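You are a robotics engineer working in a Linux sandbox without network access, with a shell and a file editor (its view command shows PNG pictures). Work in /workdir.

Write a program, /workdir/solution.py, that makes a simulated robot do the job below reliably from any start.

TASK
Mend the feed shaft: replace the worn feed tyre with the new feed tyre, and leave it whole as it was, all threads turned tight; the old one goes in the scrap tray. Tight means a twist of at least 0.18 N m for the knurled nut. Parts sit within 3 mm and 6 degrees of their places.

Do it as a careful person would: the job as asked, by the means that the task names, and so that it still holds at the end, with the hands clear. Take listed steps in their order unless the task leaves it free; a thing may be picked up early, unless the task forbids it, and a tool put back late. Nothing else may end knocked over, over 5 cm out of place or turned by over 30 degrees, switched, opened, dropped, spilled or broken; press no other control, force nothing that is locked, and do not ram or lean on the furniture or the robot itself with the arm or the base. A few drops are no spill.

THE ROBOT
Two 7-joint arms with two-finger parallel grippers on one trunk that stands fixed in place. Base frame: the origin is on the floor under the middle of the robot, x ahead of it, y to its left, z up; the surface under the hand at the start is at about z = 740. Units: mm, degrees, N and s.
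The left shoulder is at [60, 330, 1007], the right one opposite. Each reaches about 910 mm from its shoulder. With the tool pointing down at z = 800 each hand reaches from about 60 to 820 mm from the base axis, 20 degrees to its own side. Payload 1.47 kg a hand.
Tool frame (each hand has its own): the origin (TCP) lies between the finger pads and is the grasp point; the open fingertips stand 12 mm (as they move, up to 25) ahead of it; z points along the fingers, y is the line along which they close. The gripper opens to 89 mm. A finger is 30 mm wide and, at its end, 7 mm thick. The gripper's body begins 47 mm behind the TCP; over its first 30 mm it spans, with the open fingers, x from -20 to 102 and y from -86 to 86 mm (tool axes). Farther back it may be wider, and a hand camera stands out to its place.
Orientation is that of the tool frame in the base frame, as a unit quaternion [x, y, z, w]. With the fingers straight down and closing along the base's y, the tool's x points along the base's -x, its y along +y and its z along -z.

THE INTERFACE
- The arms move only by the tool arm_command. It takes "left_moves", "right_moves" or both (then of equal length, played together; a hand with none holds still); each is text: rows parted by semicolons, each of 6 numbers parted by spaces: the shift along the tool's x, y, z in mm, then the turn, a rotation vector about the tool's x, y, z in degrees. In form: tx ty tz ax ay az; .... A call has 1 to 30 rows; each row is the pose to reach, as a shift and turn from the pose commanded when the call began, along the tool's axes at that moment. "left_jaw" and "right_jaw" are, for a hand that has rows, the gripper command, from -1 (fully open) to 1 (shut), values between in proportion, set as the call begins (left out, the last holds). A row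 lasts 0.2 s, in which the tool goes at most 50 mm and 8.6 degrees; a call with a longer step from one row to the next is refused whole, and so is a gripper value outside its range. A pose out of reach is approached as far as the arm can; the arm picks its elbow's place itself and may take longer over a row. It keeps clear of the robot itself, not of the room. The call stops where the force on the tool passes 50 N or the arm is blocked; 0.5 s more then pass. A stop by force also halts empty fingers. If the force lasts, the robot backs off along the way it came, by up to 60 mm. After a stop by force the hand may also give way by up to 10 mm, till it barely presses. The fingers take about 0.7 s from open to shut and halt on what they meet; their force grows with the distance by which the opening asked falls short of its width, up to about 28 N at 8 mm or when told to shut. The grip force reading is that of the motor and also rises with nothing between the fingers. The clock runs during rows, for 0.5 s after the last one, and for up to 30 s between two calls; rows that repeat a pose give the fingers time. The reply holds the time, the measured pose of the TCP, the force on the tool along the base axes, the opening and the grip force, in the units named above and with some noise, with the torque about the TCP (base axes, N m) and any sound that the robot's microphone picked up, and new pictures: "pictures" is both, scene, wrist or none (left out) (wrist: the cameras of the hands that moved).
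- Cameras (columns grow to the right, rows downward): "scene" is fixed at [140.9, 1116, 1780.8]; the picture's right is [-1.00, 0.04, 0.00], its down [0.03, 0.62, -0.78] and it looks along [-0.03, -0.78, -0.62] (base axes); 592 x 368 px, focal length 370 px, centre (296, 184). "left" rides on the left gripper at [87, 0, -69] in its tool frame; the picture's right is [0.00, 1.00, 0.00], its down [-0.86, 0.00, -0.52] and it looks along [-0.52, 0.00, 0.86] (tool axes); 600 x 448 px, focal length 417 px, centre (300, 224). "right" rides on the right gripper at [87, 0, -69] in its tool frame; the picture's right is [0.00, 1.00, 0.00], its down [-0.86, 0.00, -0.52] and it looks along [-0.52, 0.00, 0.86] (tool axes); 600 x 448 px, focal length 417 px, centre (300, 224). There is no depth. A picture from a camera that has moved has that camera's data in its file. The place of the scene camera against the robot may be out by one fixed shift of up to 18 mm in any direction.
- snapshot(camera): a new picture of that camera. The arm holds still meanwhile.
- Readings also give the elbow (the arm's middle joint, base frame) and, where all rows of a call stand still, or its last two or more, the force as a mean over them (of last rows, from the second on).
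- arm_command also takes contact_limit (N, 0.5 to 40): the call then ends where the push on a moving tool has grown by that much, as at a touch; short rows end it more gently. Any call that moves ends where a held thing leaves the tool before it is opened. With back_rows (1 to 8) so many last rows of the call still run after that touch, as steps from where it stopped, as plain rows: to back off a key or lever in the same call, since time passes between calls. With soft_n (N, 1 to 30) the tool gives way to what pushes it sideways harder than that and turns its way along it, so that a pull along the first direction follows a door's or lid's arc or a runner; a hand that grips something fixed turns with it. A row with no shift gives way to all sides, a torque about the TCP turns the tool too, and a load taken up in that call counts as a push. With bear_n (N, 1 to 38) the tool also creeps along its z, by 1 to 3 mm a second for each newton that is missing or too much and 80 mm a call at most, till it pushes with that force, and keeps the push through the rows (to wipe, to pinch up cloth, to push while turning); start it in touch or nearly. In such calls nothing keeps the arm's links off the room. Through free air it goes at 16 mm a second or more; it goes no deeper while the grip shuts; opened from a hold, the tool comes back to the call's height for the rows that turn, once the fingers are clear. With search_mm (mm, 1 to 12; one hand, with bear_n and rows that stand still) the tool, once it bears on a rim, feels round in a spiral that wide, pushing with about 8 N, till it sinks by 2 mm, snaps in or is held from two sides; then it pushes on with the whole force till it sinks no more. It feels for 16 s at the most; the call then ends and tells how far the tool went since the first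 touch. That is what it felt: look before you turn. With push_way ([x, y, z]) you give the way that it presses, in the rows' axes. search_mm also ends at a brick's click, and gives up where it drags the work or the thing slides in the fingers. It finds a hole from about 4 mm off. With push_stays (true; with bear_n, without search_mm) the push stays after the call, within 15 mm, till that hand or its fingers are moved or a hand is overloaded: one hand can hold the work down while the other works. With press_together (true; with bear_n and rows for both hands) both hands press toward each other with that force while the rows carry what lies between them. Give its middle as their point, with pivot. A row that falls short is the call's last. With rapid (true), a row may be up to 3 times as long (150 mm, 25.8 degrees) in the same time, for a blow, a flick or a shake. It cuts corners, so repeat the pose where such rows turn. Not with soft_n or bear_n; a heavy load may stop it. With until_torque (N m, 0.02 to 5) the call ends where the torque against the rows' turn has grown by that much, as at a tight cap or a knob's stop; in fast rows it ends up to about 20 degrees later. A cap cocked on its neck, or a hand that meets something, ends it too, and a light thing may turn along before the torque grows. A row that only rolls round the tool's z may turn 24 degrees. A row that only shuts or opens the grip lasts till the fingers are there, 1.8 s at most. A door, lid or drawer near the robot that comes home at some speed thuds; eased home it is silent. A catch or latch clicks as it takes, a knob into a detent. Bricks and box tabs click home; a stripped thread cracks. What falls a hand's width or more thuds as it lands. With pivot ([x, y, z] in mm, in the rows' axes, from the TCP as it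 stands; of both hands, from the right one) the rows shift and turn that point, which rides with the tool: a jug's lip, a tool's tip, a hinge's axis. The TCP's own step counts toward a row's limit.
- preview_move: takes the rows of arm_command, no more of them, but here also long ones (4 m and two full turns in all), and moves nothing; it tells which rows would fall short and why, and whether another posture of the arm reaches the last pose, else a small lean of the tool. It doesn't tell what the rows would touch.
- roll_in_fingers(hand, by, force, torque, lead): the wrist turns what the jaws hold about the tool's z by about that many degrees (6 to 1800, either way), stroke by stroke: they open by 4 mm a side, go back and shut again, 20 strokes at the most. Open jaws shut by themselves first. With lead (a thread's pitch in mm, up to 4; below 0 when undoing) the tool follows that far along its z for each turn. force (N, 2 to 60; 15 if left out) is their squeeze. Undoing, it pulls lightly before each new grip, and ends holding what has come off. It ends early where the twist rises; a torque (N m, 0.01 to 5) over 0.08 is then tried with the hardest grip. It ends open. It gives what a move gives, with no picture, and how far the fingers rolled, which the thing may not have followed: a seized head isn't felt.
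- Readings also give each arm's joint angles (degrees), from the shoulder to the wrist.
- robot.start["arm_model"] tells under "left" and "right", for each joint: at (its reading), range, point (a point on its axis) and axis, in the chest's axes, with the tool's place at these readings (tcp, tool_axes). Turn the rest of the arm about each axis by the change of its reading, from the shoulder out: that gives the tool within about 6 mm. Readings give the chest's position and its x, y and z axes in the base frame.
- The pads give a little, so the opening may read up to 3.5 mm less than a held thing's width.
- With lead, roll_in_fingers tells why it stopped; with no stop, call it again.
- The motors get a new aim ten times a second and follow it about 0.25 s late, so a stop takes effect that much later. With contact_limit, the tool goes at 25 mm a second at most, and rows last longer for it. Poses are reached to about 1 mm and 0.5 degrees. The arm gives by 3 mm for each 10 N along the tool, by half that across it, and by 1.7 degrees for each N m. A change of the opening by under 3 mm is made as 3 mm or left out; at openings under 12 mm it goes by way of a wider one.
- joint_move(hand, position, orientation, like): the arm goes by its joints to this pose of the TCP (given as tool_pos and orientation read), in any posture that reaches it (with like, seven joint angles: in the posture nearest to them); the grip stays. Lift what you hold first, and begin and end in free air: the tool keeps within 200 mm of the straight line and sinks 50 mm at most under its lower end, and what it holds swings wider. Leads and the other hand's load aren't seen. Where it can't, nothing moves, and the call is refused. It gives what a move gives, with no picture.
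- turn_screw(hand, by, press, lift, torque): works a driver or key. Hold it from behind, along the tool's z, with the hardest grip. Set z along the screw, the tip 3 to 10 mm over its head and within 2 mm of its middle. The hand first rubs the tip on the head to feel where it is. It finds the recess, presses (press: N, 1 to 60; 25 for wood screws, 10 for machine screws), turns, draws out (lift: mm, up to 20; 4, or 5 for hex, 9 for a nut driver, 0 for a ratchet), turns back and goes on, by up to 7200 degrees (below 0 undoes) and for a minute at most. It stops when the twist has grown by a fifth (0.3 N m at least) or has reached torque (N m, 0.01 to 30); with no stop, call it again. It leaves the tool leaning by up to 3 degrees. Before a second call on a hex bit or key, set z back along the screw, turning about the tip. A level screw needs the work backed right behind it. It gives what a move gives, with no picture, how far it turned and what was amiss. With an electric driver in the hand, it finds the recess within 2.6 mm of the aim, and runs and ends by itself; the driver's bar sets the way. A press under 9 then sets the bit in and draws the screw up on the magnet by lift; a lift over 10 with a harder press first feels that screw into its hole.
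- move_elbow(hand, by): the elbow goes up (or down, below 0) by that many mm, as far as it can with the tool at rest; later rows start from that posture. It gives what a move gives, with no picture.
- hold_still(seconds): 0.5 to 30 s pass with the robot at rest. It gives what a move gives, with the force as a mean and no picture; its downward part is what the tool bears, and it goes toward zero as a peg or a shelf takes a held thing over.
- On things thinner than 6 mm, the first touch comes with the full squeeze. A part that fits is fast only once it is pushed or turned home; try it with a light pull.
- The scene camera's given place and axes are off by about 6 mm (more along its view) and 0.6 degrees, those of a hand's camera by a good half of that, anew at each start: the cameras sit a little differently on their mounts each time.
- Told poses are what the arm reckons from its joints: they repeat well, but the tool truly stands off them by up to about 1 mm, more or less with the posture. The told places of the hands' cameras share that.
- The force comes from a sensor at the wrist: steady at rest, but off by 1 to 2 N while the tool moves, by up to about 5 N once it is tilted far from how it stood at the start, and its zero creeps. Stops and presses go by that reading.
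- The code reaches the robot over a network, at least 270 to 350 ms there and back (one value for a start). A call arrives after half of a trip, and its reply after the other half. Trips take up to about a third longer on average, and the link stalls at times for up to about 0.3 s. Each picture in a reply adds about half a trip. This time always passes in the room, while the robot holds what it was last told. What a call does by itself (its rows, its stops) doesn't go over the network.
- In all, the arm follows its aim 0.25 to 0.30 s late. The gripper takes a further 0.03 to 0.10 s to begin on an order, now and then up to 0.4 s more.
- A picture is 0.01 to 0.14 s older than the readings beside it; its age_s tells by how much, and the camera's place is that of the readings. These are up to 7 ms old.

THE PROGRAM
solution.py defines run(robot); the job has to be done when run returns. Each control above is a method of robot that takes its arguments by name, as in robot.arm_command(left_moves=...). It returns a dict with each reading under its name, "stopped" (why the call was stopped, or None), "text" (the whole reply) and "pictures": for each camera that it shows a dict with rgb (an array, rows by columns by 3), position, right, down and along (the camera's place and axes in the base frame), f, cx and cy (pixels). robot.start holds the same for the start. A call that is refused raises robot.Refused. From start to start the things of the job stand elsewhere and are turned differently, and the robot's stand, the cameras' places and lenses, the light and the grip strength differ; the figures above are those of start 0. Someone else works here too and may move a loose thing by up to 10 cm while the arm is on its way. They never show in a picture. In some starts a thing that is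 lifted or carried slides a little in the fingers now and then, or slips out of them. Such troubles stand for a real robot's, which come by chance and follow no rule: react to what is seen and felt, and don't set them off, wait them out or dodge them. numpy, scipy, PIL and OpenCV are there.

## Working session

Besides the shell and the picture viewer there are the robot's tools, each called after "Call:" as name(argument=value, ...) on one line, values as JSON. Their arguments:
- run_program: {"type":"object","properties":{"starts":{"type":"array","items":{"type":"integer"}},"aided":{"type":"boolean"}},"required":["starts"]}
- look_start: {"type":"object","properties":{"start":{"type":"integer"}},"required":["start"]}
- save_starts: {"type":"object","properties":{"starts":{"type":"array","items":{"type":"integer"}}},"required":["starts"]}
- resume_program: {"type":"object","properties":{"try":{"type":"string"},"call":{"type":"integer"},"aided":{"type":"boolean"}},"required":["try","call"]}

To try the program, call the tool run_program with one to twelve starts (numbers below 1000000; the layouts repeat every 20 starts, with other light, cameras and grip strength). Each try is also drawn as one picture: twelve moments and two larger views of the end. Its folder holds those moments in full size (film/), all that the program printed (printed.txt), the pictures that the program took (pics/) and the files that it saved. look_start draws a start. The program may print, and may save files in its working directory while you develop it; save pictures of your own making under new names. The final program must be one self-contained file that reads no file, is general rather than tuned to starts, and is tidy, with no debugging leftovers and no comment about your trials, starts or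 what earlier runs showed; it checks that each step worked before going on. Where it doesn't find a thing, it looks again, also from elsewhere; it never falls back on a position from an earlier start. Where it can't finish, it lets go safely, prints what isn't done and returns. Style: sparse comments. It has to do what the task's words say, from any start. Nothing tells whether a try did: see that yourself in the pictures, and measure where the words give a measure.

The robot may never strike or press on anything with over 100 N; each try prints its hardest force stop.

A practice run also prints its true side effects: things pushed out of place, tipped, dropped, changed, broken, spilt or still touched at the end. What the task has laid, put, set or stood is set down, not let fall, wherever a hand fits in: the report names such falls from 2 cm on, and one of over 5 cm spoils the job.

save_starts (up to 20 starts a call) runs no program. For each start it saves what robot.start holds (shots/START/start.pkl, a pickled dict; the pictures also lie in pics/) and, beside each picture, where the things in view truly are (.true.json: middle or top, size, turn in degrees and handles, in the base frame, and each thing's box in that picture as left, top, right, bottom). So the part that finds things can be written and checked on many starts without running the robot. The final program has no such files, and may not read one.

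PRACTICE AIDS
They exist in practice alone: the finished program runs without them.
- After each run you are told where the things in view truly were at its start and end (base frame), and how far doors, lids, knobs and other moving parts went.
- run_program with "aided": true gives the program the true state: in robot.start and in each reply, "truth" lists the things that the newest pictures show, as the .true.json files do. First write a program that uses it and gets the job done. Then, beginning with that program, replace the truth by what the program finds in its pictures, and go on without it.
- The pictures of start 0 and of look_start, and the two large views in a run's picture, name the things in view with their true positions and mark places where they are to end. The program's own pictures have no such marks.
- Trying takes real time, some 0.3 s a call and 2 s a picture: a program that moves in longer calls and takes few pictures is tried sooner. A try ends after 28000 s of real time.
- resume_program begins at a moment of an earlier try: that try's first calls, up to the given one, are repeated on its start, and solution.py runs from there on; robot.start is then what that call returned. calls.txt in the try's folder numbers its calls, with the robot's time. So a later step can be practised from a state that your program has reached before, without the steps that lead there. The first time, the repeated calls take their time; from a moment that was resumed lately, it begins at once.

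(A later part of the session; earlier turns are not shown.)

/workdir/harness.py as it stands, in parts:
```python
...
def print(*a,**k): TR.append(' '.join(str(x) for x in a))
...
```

Call:
resume_program(try="027_start330", call=186, aided=true)

```text
start 330: the program ran to its end; ended at 348 s after 2 calls; force stops 1, the hardest at 50 N; side effects: fs long is still touched; picture: runs/028_start330/film.png
truly, at the start (base frame, mm): drive gear middle [605.0, -110.0, 774.0], turned -90.0 degrees; new feed tyre middle [651.0, 135.0, 752.0], turned 159.0 degrees; long spacer middle [605.0, -110.0, 831.0], turned -90.0 degrees; guide disc middle [605.0, -110.0, 850.0], turned -90.0 degrees; brass bush middle [605.0, -110.0, 864.0], turned -90.0 degrees; knurled nut middle [605.0, -110.0, 879.0], turned -90.0 degrees; worn feed tyre middle [605.0, -110.0, 806.0], turned -90.0 degrees; scrap tray inside top [730.0, -289.0, 743.0], turned -83.0 degrees; shaft holder middle [605.0, -110.0, 813.0], turned -90.0 degrees
truly, at the end (base frame, mm): drive gear middle [602.0, -108.0, 774.0], turned -86.0 degrees; new feed tyre middle [602.0, -108.0, 806.0], turned 140.0 degrees; long spacer middle [602.0, -108.0, 833.0], turned -91.0 degrees; guide disc middle [605.0, -270.0, 746.0], turned -102.0 degrees; brass bush middle [626.0, -4.0, 747.0], turned -79.0 degrees; knurled nut middle [632.0, -210.0, 747.0], turned 134.0 degrees; worn feed tyre middle [729.0, -286.0, 756.0], turned -106.0 degrees; scrap tray inside top [730.0, -289.0, 743.0], turned -83.0 degrees; shaft holder middle [602.0, -108.0, 813.0], turned -86.0 degrees; scrap tray middle [730.0, -289.0, 754.0], turned -83.0 degrees; leaflet middle [931.0, -50.0, 873.0], turned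 -89.0 degrees; folder parts board middle [691.0, 314.0, 744.0], turned -102.0 degrees
t: 346.7
left_tool_pos: [251.0, 519.3, 1080.1]
left_orientation: [-0.675, 0.738, 0.0, -0.001]
left_wrist_force: [-0.3, 0.3, -0.1]
left_wrist_torque: [-0.03, -0.05, -0.01]
left_grip_width: 88.7
left_grasp_force: 0.1
left_joint angles: [9.6, -52.7, -31.5, 131.4, -24.7, 96.3, -108.7]
left_elbow: [-139.0, 391.0, 1219.9]
right_tool_pos: [600.9, -107.2, 849.1]
right_orientation: [0.151, 0.988, 0.0, 0.0]
right_wrist_force: [0.1, 0.5, -0.2]
right_wrist_torque: [-0.07, 0.0, 0.0]
right_grip_width: 16.4
right_grasp_force: 28.1
right_joint angles: [62.0, 40.2, -49.8, 95.9, 34.4, 60.5, -161.4]
right_elbow: [196.0, -159.1, 1209.1]
right joints allow a turn about the tool's z of: [350.0, -20.0]
chest position: [0.2, 0.1, 1006.9]
chest axes: [[1.0, 0.0, -0.0001], [0.0, 1.0, -0.0001], [0.0001, 0.0001, 1.0]]
stops so far: 1, the hardest at 50 N
stopped in row 14 (right hand): the force on the tool passed its limit at 50 N (the readings are from after the stop); the commanded pose is now the measured one
```

```bash
cd /workdir && sed -n 1,140p src/a_vision.py; ls runs/028_start330 runs/028_start330/pics
```

```text
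"""Mends the feed shaft: strips it down to the worn tyre, fits the new one and builds it up again."""
from contextlib import suppress
from copy import copy
from functools import cached_property, partial
from itertools import chain, product
from typing import NamedTuple

import cv2
import numpy as np

UP = np.array([0.0, 0.0, 1.0])
TABLE = 740.0
SHAFT_TOP = TABLE + 147.0
CRUISE = SHAFT_TOP + 55.0       # TCP height for looking and for moving about
LOW = 34.0                      # parts are carried this far over the table
OPEN = 88.8
GAPE = 14.0                     # how much wider than a part the fingers open
FOREARM = 108.0                 # the forearm's middle line keeps this far from the shaft
TILTS = np.arange(-50.0, 31.0, 5.0)
CELL, BORDER = 60, 200          # pixels
PITCH, THREAD = 1.25, 7.5       # the nut's lead, and how far it runs
TIGHT = 0.24                    # N m, with a margin

# Hue, saturation and value ranges, with the table as white.
COLOURS = {
    "orange": ((9, 30), (0.6, 1.0), (0.2, 9.0)),
    "brass": ((30, 62), (0.42, 1.0), (0.15, 9.0)),
    "blue": ((212, 245), (0.42, 1.0), (0.1, 9.0)),
    "green": ((115, 172), (0.22, 1.0), (0.08, 9.0)),
    "brown": ((8, 42), (0.2, 0.58), (0.1, 0.72)),
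    "red": ((-14, 9), (0.42, 1.0), (0.2, 9.0)),
    "grey": ((-60, 300), (0.0, 0.3), (0.0, 9.0)),
    "slate": ((195, 230), (0.13, 0.38), (0.3, 0.95)),
    "table": ((-60, 300), (0.0, 0.085), (0.6, 1.4)),
}


def note(*words):
    pass


class Setback(Exception):
    """A step went wrong and may be tried again."""


def unit(v):
    return v / np.maximum(np.linalg.norm(v, axis=-1, keepdims=True), 1e-9)


def turn(degrees):
    return cv2.Rodrigues(np.radians(np.asarray(degrees, float)))[0]


def turn_of(matrix):
    return np.degrees(cv2.Rodrigues(matrix)[0].ravel())


def wrap(degrees):
    return (degrees + 180.0) % 360.0 - 180.0


def bearing(v):
    return np.degrees(np.arctan2(v[1], v[0]))


def apart(a, b):
    return np.hypot(a[0] - b[0], a[1] - b[1])


def grid(*axes):
    return np.stack(np.meshgrid(*axes, indexing="ij"), -1).reshape(-1, len(axes))


def span(half, step):
    return np.arange(-half, half + step / 2, step)


def finger_reach(width):
    return np.sqrt(55.0 ** 2 - (width / 2 - 8.9) ** 2) - 29.8


def finger_boxes(width):
    """The finger on the tool's +y side, as boxes in the tool frame."""
    tip, y = finger_reach(width), width / 2
    return np.array([([-15, y, -47], [15, y + 7, tip]), ([-15, y, -47], [15, y + 13, tip - 9]),
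                     ([-15, y, -47], [15, y + 30, -22]), ([-8, y, -70], [8, 54 + 0.8 * y, -33])])


def behind_box(points, eye, low, high):
    way = eye - points + 1e-9
    a, b = (low - points) / way, (high - points) / way
    return np.maximum(np.minimum(a, b).max(1), 0) < np.minimum(np.maximum(a, b).min(1), 1)


def behind_cylinder(points, eye, radius, bottom, top):
    way = eye - points + 1e-9
    a, b = (bottom - points[:, 2]) / way[:, 2], (top - points[:, 2]) / way[:, 2]
    first, last = np.maximum(np.minimum(a, b), 0), np.minimum(np.maximum(a, b), 1)
    nearest = np.clip(-(points * way)[:, :2].sum(1) / (way[:, :2] ** 2).sum(1), first, last)
    return (first < last) & (np.linalg.norm((points + nearest[:, None] * way)[:, :2], axis=1) < radius)


class Frame(NamedTuple):
    p: np.ndarray
    R: np.ndarray = np.eye(3)

    def out(self, points):
        return points @ self.R.T + self.p

    def into(self, points):
        return (points - self.p) @ self.R

    def carry(self, other):
        return Frame(self.out(other.p), self.R @ other.R)

    def holds(self, other):
        return Frame(self.into(other.p), self.R.T @ other.R)

    @property
    def lean(self):
        return np.degrees(np.arccos(np.clip(self.R[2, 2], -1, 1)))


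class Body:
    """Coaxial cylinders (radius, bottom, top), further circles (radius, z) and a block under them.

    Covers are cylinders that only hide things.
    """

    def __init__(self, solids=(), circles=(), block=None, covers=()):
        self.solids, self.circles, self.block, self.covers = list(solids), list(circles), block, list(covers)

    def shows(self, points, eye):
        seen = np.ones(len(points), bool)
        for radius, bottom, top in self.solids + self.covers:
            seen &= ~behind_cylinder(points, eye, radius - 0.15, bottom + 0.15, top - 0.15)
        if self.block:
            x, y, z = self.block
            seen &= ~behind_box(points, eye, np.array([-x, -y, 0]) + 0.1, np.array([x, y, z]) - 0.1)
        return seen
runs/028_start330:
calls.txt
film
film.png
pics
printed.txt
solution.py

runs/028_start330/pics:
225_right.json
225_right.png
226_scene.json
226_scene.png
```

Call:
resume_program(try="027_start330", call=185, aided=true)

```text
start 330: the program ran to its end; ended at 344 s after 2 calls; force stops 0; side effects: fs long is still touched; picture: runs/029_start330/film.png
truly, at the start (base frame, mm): drive gear middle [605.0, -110.0, 774.0], turned -90.0 degrees; new feed tyre middle [651.0, 135.0, 752.0], turned 159.0 degrees; long spacer middle [605.0, -110.0, 831.0], turned -90.0 degrees; guide disc middle [605.0, -110.0, 850.0], turned -90.0 degrees; brass bush middle [605.0, -110.0, 864.0], turned -90.0 degrees; knurled nut middle [605.0, -110.0, 879.0], turned -90.0 degrees; worn feed tyre middle [605.0, -110.0, 806.0], turned -90.0 degrees; scrap tray inside top [730.0, -289.0, 743.0], turned -83.0 degrees; shaft holder middle [605.0, -110.0, 813.0], turned -90.0 degrees
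truly, at the end (base frame, mm): drive gear middle [602.0, -108.0, 774.0], turned -86.0 degrees; new feed tyre middle [602.0, -108.0, 806.0], turned 143.0 degrees; long spacer middle [602.0, -107.0, 896.0], turned -88.0 degrees; guide disc middle [605.0, -270.0, 746.0], turned -102.0 degrees; brass bush middle [626.0, -4.0, 747.0], turned -79.0 degrees; knurled nut middle [632.0, -210.0, 747.0], turned 134.0 degrees; worn feed tyre middle [729.0, -286.0, 756.0], turned -106.0 degrees; scrap tray inside top [730.0, -289.0, 743.0], turned -83.0 degrees; shaft holder middle [602.0, -108.0, 813.0], turned -86.0 degrees; scrap tray middle [730.0, -289.0, 754.0], turned -83.0 degrees; leaflet middle [931.0, -50.0, 873.0], turned -89.0 degrees
t: 342.9
left_tool_pos: [250.9, 519.2, 1080.1]
left_orientation: [-0.675, 0.738, 0.0, -0.001]
left_wrist_force: [-0.3, 0.2, 0.0]
left_wrist_torque: [-0.03, -0.04, -0.02]
left_grip_width: 88.7
left_grasp_force: 0.1
left_joint angles: [9.6, -52.7, -31.5, 131.4, -24.7, 96.3, -108.7]
left_elbow: [-139.0, 391.0, 1219.9]
right_tool_pos: [601.3, -106.9, 914.0]
right_orientation: [0.156, 0.988, 0.0, 0.001]
right_wrist_force: [0.3, 0.4, -0.3]
right_wrist_torque: [-0.06, 0.03, 0.0]
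right_grip_width: 16.4
right_grasp_force: 28.1
right_joint angles: [63.5, 35.9, -53.4, 91.6, 30.4, 68.1, -158.4]
right_elbow: [186.0, -172.1, 1226.1]
right joints allow a turn about the tool's z of: [350.0, -20.0]
chest position: [0.1, 0.0, 1006.9]
chest axes: [[1.0, 0.0, 0.0], [0.0, 1.0, 0.0], [0.0, 0.0, 1.0]]
```

```bash
cd /workdir && cat > solution.py <<'E'
import numpy as np
def run(robot):
    def go(d,step,**kw):
        n=int(abs(d)/step+0.999)
        r=robot.arm_command(right_moves="; ".join(f"0 0 {d*k/n:.3f} 0 0 0" for k in range(1,n+1)),**kw)
        print(d,step,r["t"],r["right_tool_pos"],r["right_wrist_force"],r["right_grip_width"],(r["stopped"] or "")[:110])
        return r["right_tool_pos"][2]
    z=go(70,5,contact_limit=4.0)
    for step in (5,5,5,5,3.5,3.5,2.5,2.5,2.5,1.6,1.6):
        z=go(z-872,15)
        z=go(z-844,step,contact_limit=4.0)
    r=robot.snapshot(camera="right"); print([ (t["name"],t.get("centre")) for t in r["truth"]])
E
```

```text
(no output)
```

Call:
resume_program(try="027_start330", call=185, aided=true)

```text
start 330: the program ran to its end; ended at 395 s after 24 calls; force stops 0; side effects: fs long is still touched; picture: runs/030_start330/film.png
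truly, at the start (base frame, mm): drive gear middle [605.0, -110.0, 774.0], turned -90.0 degrees; new feed tyre middle [651.0, 135.0, 752.0], turned 159.0 degrees; long spacer middle [605.0, -110.0, 831.0], turned -90.0 degrees; guide disc middle [605.0, -110.0, 850.0], turned -90.0 degrees; brass bush middle [605.0, -110.0, 864.0], turned -90.0 degrees; knurled nut middle [605.0, -110.0, 879.0], turned -90.0 degrees; worn feed tyre middle [605.0, -110.0, 806.0], turned -90.0 degrees; scrap tray inside top [730.0, -289.0, 743.0], turned -83.0 degrees; shaft holder middle [605.0, -110.0, 813.0], turned -90.0 degrees
truly, at the end (base frame, mm): drive gear middle [602.0, -108.0, 774.0], turned -86.0 degrees; new feed tyre middle [602.0, -108.0, 806.0], turned 143.0 degrees; long spacer middle [601.0, -108.0, 831.0], turned -89.0 degrees; guide disc middle [605.0, -270.0, 746.0], turned -102.0 degrees; brass bush middle [626.0, -4.0, 747.0], turned -79.0 degrees; knurled nut middle [632.0, -210.0, 747.0], turned 134.0 degrees; worn feed tyre middle [729.0, -286.0, 756.0], turned -106.0 degrees; scrap tray inside top [730.0, -289.0, 743.0], turned -83.0 degrees; shaft holder middle [602.0, -108.0, 813.0], turned -86.0 degrees; scrap tray middle [730.0, -289.0, 754.0], turned -83.0 degrees; leaflet middle [931.0, -50.0, 873.0], turned -89.0 degrees; folder parts board middle [691.0, 314.0, 744.0], turned -102.0 degrees
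 now l
-22.5 15 358.5 [600.9, -107.7, 872.0] [0.2, 0.4, 0.1] 16.4 
28.0 5 360.7 [601.6, -107.3, 849.3] [0.3, 0.3, 0.7] 16.4 stopped in row 6 (right hand): the force on the tool changed by as much as was asked; the commanded pose now l
-22.700000000000045 15 362.1 [600.8, -107.6, 872.4] [0.5, 0.2, -0.2] 16.4 
28.399999999999977 3.5 364.8 [601.3, -107.2, 848.3] [0.3, 0.2, 0.4] 16.4 stopped in row 9 (right hand): the force on the tool changed by as much as was asked; the commanded pose now l
-23.700000000000045 15 366.1 [600.8, -107.7, 872.5] [0.2, 0.1, -0.3] 16.4 
28.5 3.5 368.9 [601.1, -107.9, 848.3] [0.4, 0.3, 0.4] 16.4 stopped in row 9 (right hand): the force on the tool changed by as much as was asked; the commanded pose now l
-23.700000000000045 15 370.2 [601.0, -107.0, 872.1] [0.2, 0.4, 0.0] 16.4 
28.100000000000023 2.5 373.4 [601.2, -106.7, 848.4] [0.5, 0.1, 0.4] 16.4 stopped in row 12 (right hand): the force on the tool changed by as much as was asked; the commanded pose now 
-23.600000000000023 15 374.9 [600.9, -107.2, 872.0] [0.3, 0.4, -0.1] 16.4 
28.0 2.5 378.2 [601.2, -107.5, 848.2] [0.6, 0.3, 0.5] 16.4 stopped in row 12 (right hand): the force on the tool changed by as much as was asked; the commanded pose now 
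-23.799999999999955 15 379.5 [601.2, -107.6, 871.6] [0.1, 0.1, -0.1] 16.4 
27.600000000000023 2.5 382.8 [601.3, -106.7, 848.2] [0.4, 0.2, 0.4] 16.4 stopped in row 12 (right hand): the force on the tool changed by as much as was asked; the commanded pose now 
-23.799999999999955 15 384.1 [601.0, -107.8, 872.1] [0.3, 0.0, 0.2] 16.4 
28.100000000000023 1.6 388.4 [601.6, -107.7, 848.1] [0.4, 0.3, 0.4] 16.4 stopped in row 18 (right hand): the force on the tool changed by as much as was asked; the commanded pose now 
-23.899999999999977 15 389.7 [600.9, -107.7, 872.1] [0.5, 0.1, -0.2] 16.4 
28.100000000000023 1.6 394.2 [601.2, -107.6, 848.4] [0.7, 0.1, 0.4] 16.4 stopped in row 18 (right hand): the force on the tool changed by as much as was asked; the commanded pose now 
[('drive gear', [602.0, -108.0, 774.0]), ('new feed tyre', [602.0, -108.0, 806.0]), ('long spacer', [601.0, -108.0, 831.0]), ('guide disc', [605.0, -270.0, 746.0]), ('brass bush', [626.0, -4.0, 747.0]), ('knurled nut', [632.0, -210.0, 747.0]), ('worn feed tyre', [729.0, -286.0, 756.0]), ('scrap tray inside', None), ('shaft holder', [602.0, -108.0, 813.0]), ('scrap tray', [730.0, -289.0, 754.0]), ('leaflet', [931.0, -50.0, 873.0]), ('folder parts board', [691.0, 314.0, 744.0])]
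```

```bash
cd /workdir && cp final_027.py solution.py; cut -c1-170 runs/030_start330/printed.txt; cat t13.py; python3 t13.py 027_start400 605 -110 2>&1 | head -5; ls runs | wc -l; grep -h "setback" runs/02[2567]*/printed.txt | sed 's/^\[[^]]*\] *//' | cut -c1-90 | sort | uniq -c | sort -rn
```

```text
70 5 346.8 [601.5, -106.9, 849.2] [0.4, 0.0, 0.2] 16.4 stopped in row 14 (right hand): the force on the tool changed by as much as was asked; the commanded pose now 
-22.799999999999955 15 348.1 [600.8, -107.2, 872.3] [0.0, 0.3, -0.2] 16.4 
28.299999999999955 5 350.3 [601.2, -106.8, 849.4] [0.4, -0.4, 0.7] 16.4 stopped in row 6 (right hand): the force on the tool changed by as much as was asked; the commande
-22.600000000000023 15 351.6 [600.7, -107.2, 872.3] [0.0, 0.3, 0.0] 16.4 
28.299999999999955 5 353.7 [601.3, -107.0, 849.4] [0.2, 0.3, 0.4] 16.4 stopped in row 6 (right hand): the force on the tool changed by as much as was asked; the commanded
-22.600000000000023 15 355.0 [601.4, -107.8, 872.3] [0.0, 0.4, -0.1] 16.4 
28.299999999999955 5 357.3 [601.4, -106.7, 849.5] [0.5, 0.0, 0.6] 16.4 stopped in row 6 (right hand): the force on the tool changed by as much as was asked; the commanded
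-22.5 15 358.5 [600.9, -107.7, 872.0] [0.2, 0.4, 0.1] 16.4 
28.0 5 360.7 [601.6, -107.3, 849.3] [0.3, 0.3, 0.7] 16.4 stopped in row 6 (right hand): the force on the tool changed by as much as was asked; the commanded pose now l
-22.700000000000045 15 362.1 [600.8, -107.6, 872.4] [0.5, 0.2, -0.2] 16.4 
28.399999999999977 3.5 364.8 [601.3, -107.2, 848.3] [0.3, 0.2, 0.4] 16.4 stopped in row 9 (right hand): the force on the tool changed by as much as was asked; the command
-23.700000000000045 15 366.1 [600.8, -107.7, 872.5] [0.2, 0.1, -0.3] 16.4 
28.5 3.5 368.9 [601.1, -107.9, 848.3] [0.4, 0.3, 0.4] 16.4 stopped in row 9 (right hand): the force on the tool changed by as much as was asked; the commanded pose now l
-23.700000000000045 15 370.2 [601.0, -107.0, 872.1] [0.2, 0.4, 0.0] 16.4 
28.100000000000023 2.5 373.4 [601.2, -106.7, 848.4] [0.5, 0.1, 0.4] 16.4 stopped in row 12 (right hand): the force on the tool changed by as much as was asked; the comman
-23.600000000000023 15 374.9 [600.9, -107.2, 872.0] [0.3, 0.4, -0.1] 16.4 
28.0 2.5 378.2 [601.2, -107.5, 848.2] [0.6, 0.3, 0.5] 16.4 stopped in row 12 (right hand): the force on the tool changed by as much as was asked; the commanded pose now 
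-23.799999999999955 15 379.5 [601.2, -107.6, 871.6] [0.1, 0.1, -0.1] 16.4 
27.600000000000023 2.5 382.8 [601.3, -106.7, 848.2] [0.4, 0.2, 0.4] 16.4 stopped in row 12 (right hand): the force on the tool changed by as much as was asked; the comman
-23.799999999999955 15 384.1 [601.0, -107.8, 872.1] [0.3, 0.0, 0.2] 16.4 
28.100000000000023 1.6 388.4 [601.6, -107.7, 848.1] [0.4, 0.3, 0.4] 16.4 stopped in row 18 (right hand): the force on the tool changed by as much as was asked; the comman
-23.899999999999977 15 389.7 [600.9, -107.7, 872.1] [0.5, 0.1, -0.2] 16.4 
28.100000000000023 1.6 394.2 [601.2, -107.6, 848.4] [0.7, 0.1, 0.4] 16.4 stopped in row 18 (right hand): the force on the tool changed by as much as was asked; the comman
[('drive gear', [602.0, -108.0, 774.0]), ('new feed tyre', [602.0, -108.0, 806.0]), ('long spacer', [601.0, -108.0, 831.0]), ('guide disc', [605.0, -270.0, 746.0]), ('bra
# holder pose through a run's pictures, from camera data alone
import glob,cv2,numpy as np,json,sys
sys.path.insert(0,'/workdir'); import solution as m
np.set_printoptions(suppress=True,precision=1,linewidth=200)
d='runs/'+sys.argv[1]; H=m.Frame(np.array([float(sys.argv[2]),float(sys.argv[3]),740.5]))
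cam=m.Frame(np.array([87.,0,-69]),np.array([[0,1,0],[-0.857,0,-0.515],[-0.515,0,0.857]]).T)
body=m.Body(block=m.PLATE,covers=m.holder_body([m.WORN,m.SPACER,m.DISC,m.BUSH,m.NUT]).covers)
for p in sorted(glob.glob(d+'/pics/*_right.png')):
    j=json.load(open(p[:-3]+'json')); j['rgb']=cv2.imread(p)[...,::-1]
    E=m.Frame(np.array(j['position']),np.array([j[k] for k in('right','down','along')]).T)
    R=E.R@cam.R.T; tool=m.Frame(E.p-R@cam.p,R)
    v=m.View(j,tool,50.,np.zeros(6))
    poses=[m.Frame(H.p,m.turn(m.UP*a)) for a in m.span(9,3)]
    pose=m.best_match(body,v,poses,m.grid(m.span(8,1),m.span(8,1),[0]))[0][1]; pose=m.refine(body,[v],pose,(3,3,0,0,0,3),windows=(3,2,2))
    s=m.edge_match(body,v,pose)[0]
    print(p.split('/')[-1][:3],tool.p,'tilt %.0f'%np.degrees(np.arctan2(-R[2,0],-R[2,2])),('holder %s %.1f (%.2f)'%(pose.p[:2]-H.p[:2],m.bearing(pose.R[:,0]),s)) if s>0.6 else '')
000 [ 371.1 -125.9 1138.8] tilt 0 
004 [605.3  40.8 983.8] tilt 0 
007 [604.2  38.9 943.7] tilt 0 
009 [604.7  38.5 981.7] tilt 0 
012 [574.8  42.2 943.7] tilt 30 
116
      5 setback: the new feed tyre is no longer where it was
      4 setback: the long spacer is no longer where it was
      3 setback: there is no way into the scrap tray
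      2 setback: the new feed tyre doesn't lie as it seemed to
      1 setback: the right arm fell short of its aim: stopped in row 14 (right hand): the force on
      1 setback: the knurled nut slipped out of the fingers
      1 setback: the knurled nut doesn't get tight
      1 setback: the guide disc is no longer where it was
      1 setback: the brass bush is no longer where it was
```

```bash
cd /workdir && cat > solution.py <<'E'
import numpy as np
def run(robot):
    def show(tag,r):
        s=robot.snapshot(camera="right")
        h=[(t["centre"],t["yaw"]) for t in s["truth"] if t["name"]=="shaft holder"]
        print(tag,r["right_tool_pos"],r["right_wrist_force"],r["right_wrist_torque"],r["right_grip_width"],r["right_joint angles"],h,(r["stopped"] or "")[:60])
        return r
    r=show("start",robot.start)
    def roll(deg,rise,jaw,swing=23.,**kw):
        n=int(abs(deg)/swing)+1
        return robot.arm_command(right_moves="; ".join(f"0 0 {-rise*k/n:.3f} 0 0 {-deg*k/n:.3f}" for k in range(n+1)),right_jaw=jaw,**kw)
    sw=r["right_joint angles"][6]+155
    r=show("roll",roll(sw,1.25*sw/360,1.0,until_torque=0.25))
    r=show("pull",robot.arm_command(right_moves="0 0 -2.8 0 0 0"))
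    r=show("wind",roll(r["right_joint angles"][6]-155,0,1-(r["right_grip_width"]+12)/44.4))
E
```

```text
(no output)
```

Call:
resume_program(try="027_start330", call=43, aided=true)

```text
start 330: the program ran to its end; ended at 101 s after 7 calls; force stops 0; side effects: none; picture: runs/031_start330/film.png
truly, at the start (base frame, mm): drive gear middle [605.0, -110.0, 774.0], turned -90.0 degrees; new feed tyre middle [651.0, 135.0, 752.0], turned 159.0 degrees; long spacer middle [605.0, -110.0, 831.0], turned -90.0 degrees; guide disc middle [605.0, -110.0, 850.0], turned -90.0 degrees; brass bush middle [605.0, -110.0, 864.0], turned -90.0 degrees; knurled nut middle [605.0, -110.0, 879.0], turned -90.0 degrees; worn feed tyre middle [605.0, -110.0, 806.0], turned -90.0 degrees; scrap tray inside top [730.0, -289.0, 743.0], turned -83.0 degrees; shaft holder middle [605.0, -110.0, 813.0], turned -90.0 degrees
truly, at the end (base frame, mm): drive gear middle [603.0, -108.0, 774.0], turned -87.0 degrees; new feed tyre middle [651.0, 135.0, 752.0], turned 159.0 degrees; long spacer middle [603.0, -108.0, 831.0], turned -87.0 degrees; guide disc middle [603.0, -108.0, 850.0], turned -87.0 degrees; brass bush middle [603.0, -108.0, 864.0], turned -87.0 degrees; knurled nut middle [603.0, -108.0, 885.0], turned -111.0 degrees; worn feed tyre middle [603.0, -108.0, 806.0], turned -87.0 degrees; scrap tray inside top [730.0, -289.0, 743.0], turned -83.0 degrees; shaft holder middle [603.0, -108.0, 813.0], turned -87.0 degrees; scrap tray middle [730.0, -289.0, 754.0], turned -83.0 degrees; leaflet middle [931.0, -50.0, 873.0], turned -89.0 degrees
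start [602.9, -110.8, 904.8] [0.0, -0.1, 0.1] [0.01, -0.01, 0.0] 40.0 [75.1, 70.9, -93.2, 88.6, 71.0, 93.5, 141.7] [([604.0, -109.0, 813.0], -89.0)] 
roll [601.8, -107.4, 906.0] [-1.6, 4.4, 1.0] [0.02, -0.05, -0.02] 27.2 [68.2, 41.6, -61.8, 91.5, 38.5, 70.6, -141.9] [([603.0, -108.0, 813.0], -87.0)] 
pull [601.8, -107.7, 906.1] [0.8, 4.4, -3.7] [0.14, -0.11, 0.0] 27.2 [68.2, 41.4, -61.7, 91.6, 38.5, 70.5, -142.0] [([603.0, -109.0, 813.0], -87.0)] 
wind [602.9, -111.1, 908.8] [0.2, -0.2, -0.2] [0.03, 0.02, -0.01] 39.6 [74.9, 70.8, -93.7, 88.4, 71.2, 94.1, 142.1] [([603.0, -108.0, 813.0], -87.0)]
```

```bash
cd /workdir && cat > solution.py <<'E'
import numpy as np
def run(robot):
    def show(tag,r):
        s=robot.snapshot(camera="right")
        h=[(t["centre"],t["yaw"]) for t in s["truth"] if t["name"]=="shaft holder"]
        print(tag,r["t"],r["right_tool_pos"],r["right_wrist_force"],r["right_grip_width"],[int(q) for q in r["right_joint angles"]],h,(r["stopped"] or "")[:60])
        return r
    r=robot.start
    def roll(deg,rise,jaw,swing=23.,**kw):
        n=int(abs(deg)/swing)+1
        return robot.arm_command(right_moves="; ".join(f"0 0 {-rise*k/n:.3f} 0 0 {-deg*k/n:.3f}" for k in range(n+1)),right_jaw=jaw,**kw)
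    # open hand: how far the tool wanders
    for swing in (23,11,):
        for k in range(7): r=show(f"open {swing}",roll(42,0,0.1,swing))
        r=show("back",roll(-294,0,0.1,23))
    r=show("slow",roll(296,1.25*296/360,1.0,11,until_torque=0.25))
    r=show("slowback",roll(-296,-1.25*296/360,1.0,11,until_torque=0.25))
    r=show("slow",roll(296,1.25*296/360,1.0,11,until_torque=0.25))
    r=show("slowback",roll(-296,-1.25*296/360,1.0,11,until_torque=0.25))
    r=show("fast",roll(296,1.25*296/360,1.0,23,until_torque=0.25))
    r=show("fastback",roll(-296,-1.25*296/360,1.0,23,until_torque=0.25))
E
```

```text
(no output)
```

Call:
resume_program(try="027_start330", call=43, aided=true)

```text
start 330: the program ran to its end; ended at 166 s after 44 calls; force stops 0; side effects: fs nut is still touched; picture: runs/032_start330/film.png
truly, at the start (base frame, mm): drive gear middle [605.0, -110.0, 774.0], turned -90.0 degrees; new feed tyre middle [651.0, 135.0, 752.0], turned 159.0 degrees; long spacer middle [605.0, -110.0, 831.0], turned -90.0 degrees; guide disc middle [605.0, -110.0, 850.0], turned -90.0 degrees; brass bush middle [605.0, -110.0, 864.0], turned -90.0 degrees; knurled nut middle [605.0, -110.0, 879.0], turned -90.0 degrees; worn feed tyre middle [605.0, -110.0, 806.0], turned -90.0 degrees; scrap tray inside top [730.0, -289.0, 743.0], turned -83.0 degrees; shaft holder middle [605.0, -110.0, 813.0], turned -90.0 degrees
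truly, at the end (base frame, mm): drive gear middle [602.0, -108.0, 774.0], turned -87.0 degrees; new feed tyre middle [651.0, 135.0, 752.0], turned 159.0 degrees; long spacer middle [602.0, -108.0, 831.0], turned -87.0 degrees; guide disc middle [602.0, -108.0, 850.0], turned -87.0 degrees; brass bush middle [602.0, -108.0, 864.0], turned -87.0 degrees; knurled nut middle [602.0, -108.0, 884.0], turned -48.0 degrees; worn feed tyre middle [602.0, -108.0, 806.0], turned -87.0 degrees; scrap tray inside top [730.0, -289.0, 743.0], turned -83.0 degrees; shaft holder middle [602.0, -108.0, 813.0], turned -87.0 degrees; scrap tray middle [730.0, -289.0, 754.0], turned -83.0 degrees; leaflet middle [931.0, -50.0, 873.0], turned -89.0 degrees
, -89.0)] 
open 23 95.5 [603.1, -110.4, 904.7] [0.0, -0.2, -0.1] 40.0 [74, 60, -83, 88, 60, 85, 19] [([604.0, -109.0, 813.0], -89.0)] 
open 23 97.5 [602.8, -111.0, 904.2] [0.2, -0.1, -0.1] 40.0 [74, 56, -79, 89, 55, 81, -21] [([604.0, -109.0, 813.0], -89.0)] 
open 23 99.4 [602.9, -111.2, 904.9] [0.3, 0.0, -0.2] 40.0 [72, 51, -74, 90, 50, 78, -60] [([604.0, -109.0, 813.0], -89.0)] 
open 23 101.4 [603.3, -110.2, 904.6] [0.1, 0.2, 0.1] 40.0 [70, 46, -68, 90, 45, 74, -100] [([604.0, -109.0, 813.0], -89.0)] 
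open 23 103.4 [603.0, -111.4, 904.4] [0.4, 0.2, -0.2] 40.0 [67, 42, -62, 91, 39, 71, -139] [([604.0, -109.0, 813.0], -89.0)] 
back 107.5 [603.0, -110.6, 905.2] [-0.3, 0.4, -0.3] 40.0 [75, 71, -93, 88, 71, 93, 141] [([604.0, -109.0, 813.0], -89.0)] 
open 11 109.9 [603.4, -111.1, 904.4] [0.3, 0.1, -0.1] 40.0 [75, 68, -90, 88, 68, 91, 100] [([604.0, -109.0, 813.0], -89.0)] 
open 11 112.6 [603.2, -110.6, 905.1] [0.5, 0.3, -0.1] 40.0 [75, 64, -87, 89, 64, 87, 59] [([604.0, -109.0, 813.0], -89.0)] 
open 11 115.0 [603.2, -111.0, 904.7] [0.5, 0.0, -0.1] 40.0 [74, 61, -83, 89, 60, 85, 18] [([604.0, -109.0, 813.0], -89.0)] 
open 11 117.3 [603.2, -111.1, 905.0] [0.1, 0.1, -0.3] 40.0 [74, 56, -79, 89, 55, 81, -21] [([604.0, -109.0, 813.0], -89.0)] 
open 11 119.7 [603.4, -111.2, 904.3] [0.0, 0.1, 0.0] 40.0 [72, 51, -74, 90, 50, 78, -61] [([604.0, -109.0, 813.0], -89.0)] 
open 11 122.1 [603.3, -111.3, 904.4] [0.3, -0.2, 0.3] 40.0 [70, 46, -68, 90, 44, 74, -100] [([604.0, -109.0, 813.0], -89.0)] 
open 11 124.5 [603.4, -111.4, 904.7] [0.2, 0.0, -0.1] 40.0 [67, 42, -62, 91, 39, 71, -139] [([604.0, -109.0, 813.0], -89.0)] 
back 128.8 [603.6, -111.4, 904.5] [0.3, 0.2, 0.2] 40.0 [74, 71, -93, 88, 71, 94, 141] [([604.0, -109.0, 813.0], -89.0)] 
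slow 136.1 [601.8, -107.5, 906.2] [-1.1, 5.0, 1.1] 27.2 [68, 42, -62, 91, 39, 71, -141] [([603.0, -108.0, 813.0], -87.0)] 
slowback 143.1 [601.5, -109.0, 904.8] [-4.7, 3.7, 1.6] 27.2 [75, 71, -93, 88, 71, 94, 141] [([603.0, -108.0, 813.0], -87.0)] 
slow 150.1 [601.7, -107.6, 905.9] [-2.2, 5.1, 1.2] 27.2 [68, 42, -63, 91, 40, 71, -141] [([602.0, -108.0, 813.0], -87.0)] 
slowback 157.0 [601.6, -108.8, 904.8] [-3.8, 4.2, 0.2] 27.2 [75, 71, -93, 88, 71, 94, 141] [([602.0, -108.0, 813.0], -87.0)] 
fast 161.2 [601.5, -107.7, 906.0] [-2.9, 5.6, 1.5] 27.2 [69, 43, -64, 91, 40, 71, -142] [([602.0, -108.0, 813.0], -87.0)] 
fastback 165.3 [601.2, -108.9, 904.6] [-3.7, 4.5, 0.7] 27.2 [75, 71, -94, 88, 72, 94, 141] [([602.0, -108.0, 813.0], -87.0)]
```

```bash
cd /workdir && cat runs/032_start330/printed.txt
```

```text
open 23 91.6 [602.9, -110.9, 905.2] [0.3, -0.1, -0.1] 40.0 [75, 68, -90, 88, 68, 91, 100] [([604.0, -109.0, 813.0], -89.0)] 
open 23 93.6 [603.3, -110.9, 904.8] [0.4, 0.1, 0.4] 40.0 [75, 64, -87, 89, 64, 88, 59] [([604.0, -109.0, 813.0], -89.0)] 
open 23 95.5 [603.1, -110.4, 904.7] [0.0, -0.2, -0.1] 40.0 [74, 60, -83, 88, 60, 85, 19] [([604.0, -109.0, 813.0], -89.0)] 
open 23 97.5 [602.8, -111.0, 904.2] [0.2, -0.1, -0.1] 40.0 [74, 56, -79, 89, 55, 81, -21] [([604.0, -109.0, 813.0], -89.0)] 
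open 23 99.4 [602.9, -111.2, 904.9] [0.3, 0.0, -0.2] 40.0 [72, 51, -74, 90, 50, 78, -60] [([604.0, -109.0, 813.0], -89.0)] 
open 23 101.4 [603.3, -110.2, 904.6] [0.1, 0.2, 0.1] 40.0 [70, 46, -68, 90, 45, 74, -100] [([604.0, -109.0, 813.0], -89.0)] 
open 23 103.4 [603.0, -111.4, 904.4] [0.4, 0.2, -0.2] 40.0 [67, 42, -62, 91, 39, 71, -139] [([604.0, -109.0, 813.0], -89.0)] 
back 107.5 [603.0, -110.6, 905.2] [-0.3, 0.4, -0.3] 40.0 [75, 71, -93, 88, 71, 93, 141] [([604.0, -109.0, 813.0], -89.0)] 
open 11 109.9 [603.4, -111.1, 904.4] [0.3, 0.1, -0.1] 40.0 [75, 68, -90, 88, 68, 91, 100] [([604.0, -109.0, 813.0], -89.0)] 
open 11 112.6 [603.2, -110.6, 905.1] [0.5, 0.3, -0.1] 40.0 [75, 64, -87, 89, 64, 87, 59] [([604.0, -109.0, 813.0], -89.0)] 
open 11 115.0 [603.2, -111.0, 904.7] [0.5, 0.0, -0.1] 40.0 [74, 61, -83, 89, 60, 85, 18] [([604.0, -109.0, 813.0], -89.0)] 
open 11 117.3 [603.2, -111.1, 905.0] [0.1, 0.1, -0.3] 40.0 [74, 56, -79, 89, 55, 81, -21] [([604.0, -109.0, 813.0], -89.0)] 
open 11 119.7 [603.4, -111.2, 904.3] [0.0, 0.1, 0.0] 40.0 [72, 51, -74, 90, 50, 78, -61] [([604.0, -109.0, 813.0], -89.0)] 
open 11 122.1 [603.3, -111.3, 904.4] [0.3, -0.2, 0.3] 40.0 [70, 46, -68, 90, 44, 74, -100] [([604.0, -109.0, 813.0], -89.0)] 
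open 11 124.5 [603.4, -111.4, 904.7] [0.2, 0.0, -0.1] 40.0 [67, 42, -62, 91, 39, 71, -139] [([604.0, -109.0, 813.0], -89.0)] 
back 128.8 [603.6, -111.4, 904.5] [0.3, 0.2, 0.2] 40.0 [74, 71, -93, 88, 71, 94, 141] [([604.0, -109.0, 813.0], -89.0)] 
slow 136.1 [601.8, -107.5, 906.2] [-1.1, 5.0, 1.1] 27.2 [68, 42, -62, 91, 39, 71, -141] [([603.0, -108.0, 813.0], -87.0)] 
slowback 143.1 [601.5, -109.0, 904.8] [-4.7, 3.7, 1.6] 27.2 [75, 71, -93, 88, 71, 94, 141] [([603.0, -108.0, 813.0], -87.0)] 
slow 150.1 [601.7, -107.6, 905.9] [-2.2, 5.1, 1.2] 27.2 [68, 42, -63, 91, 40, 71, -141] [([602.0, -108.0, 813.0], -87.0)] 
slowback 157.0 [601.6, -108.8, 904.8] [-3.8, 4.2, 0.2] 27.2 [75, 71, -93, 88, 71, 94, 141] [([602.0, -108.0, 813.0], -87.0)] 
fast 161.2 [601.5, -107.7, 906.0] [-2.9, 5.6, 1.5] 27.2 [69, 43, -64, 91, 40, 71, -142] [([602.0, -108.0, 813.0], -87.0)] 
fastback 165.3 [601.2, -108.9, 904.6] [-3.7, 4.5, 0.7] 27.2 [75, 71, -94, 88, 72, 94, 141] [([602.0, -108.0, 813.0], -87.0)] 
```

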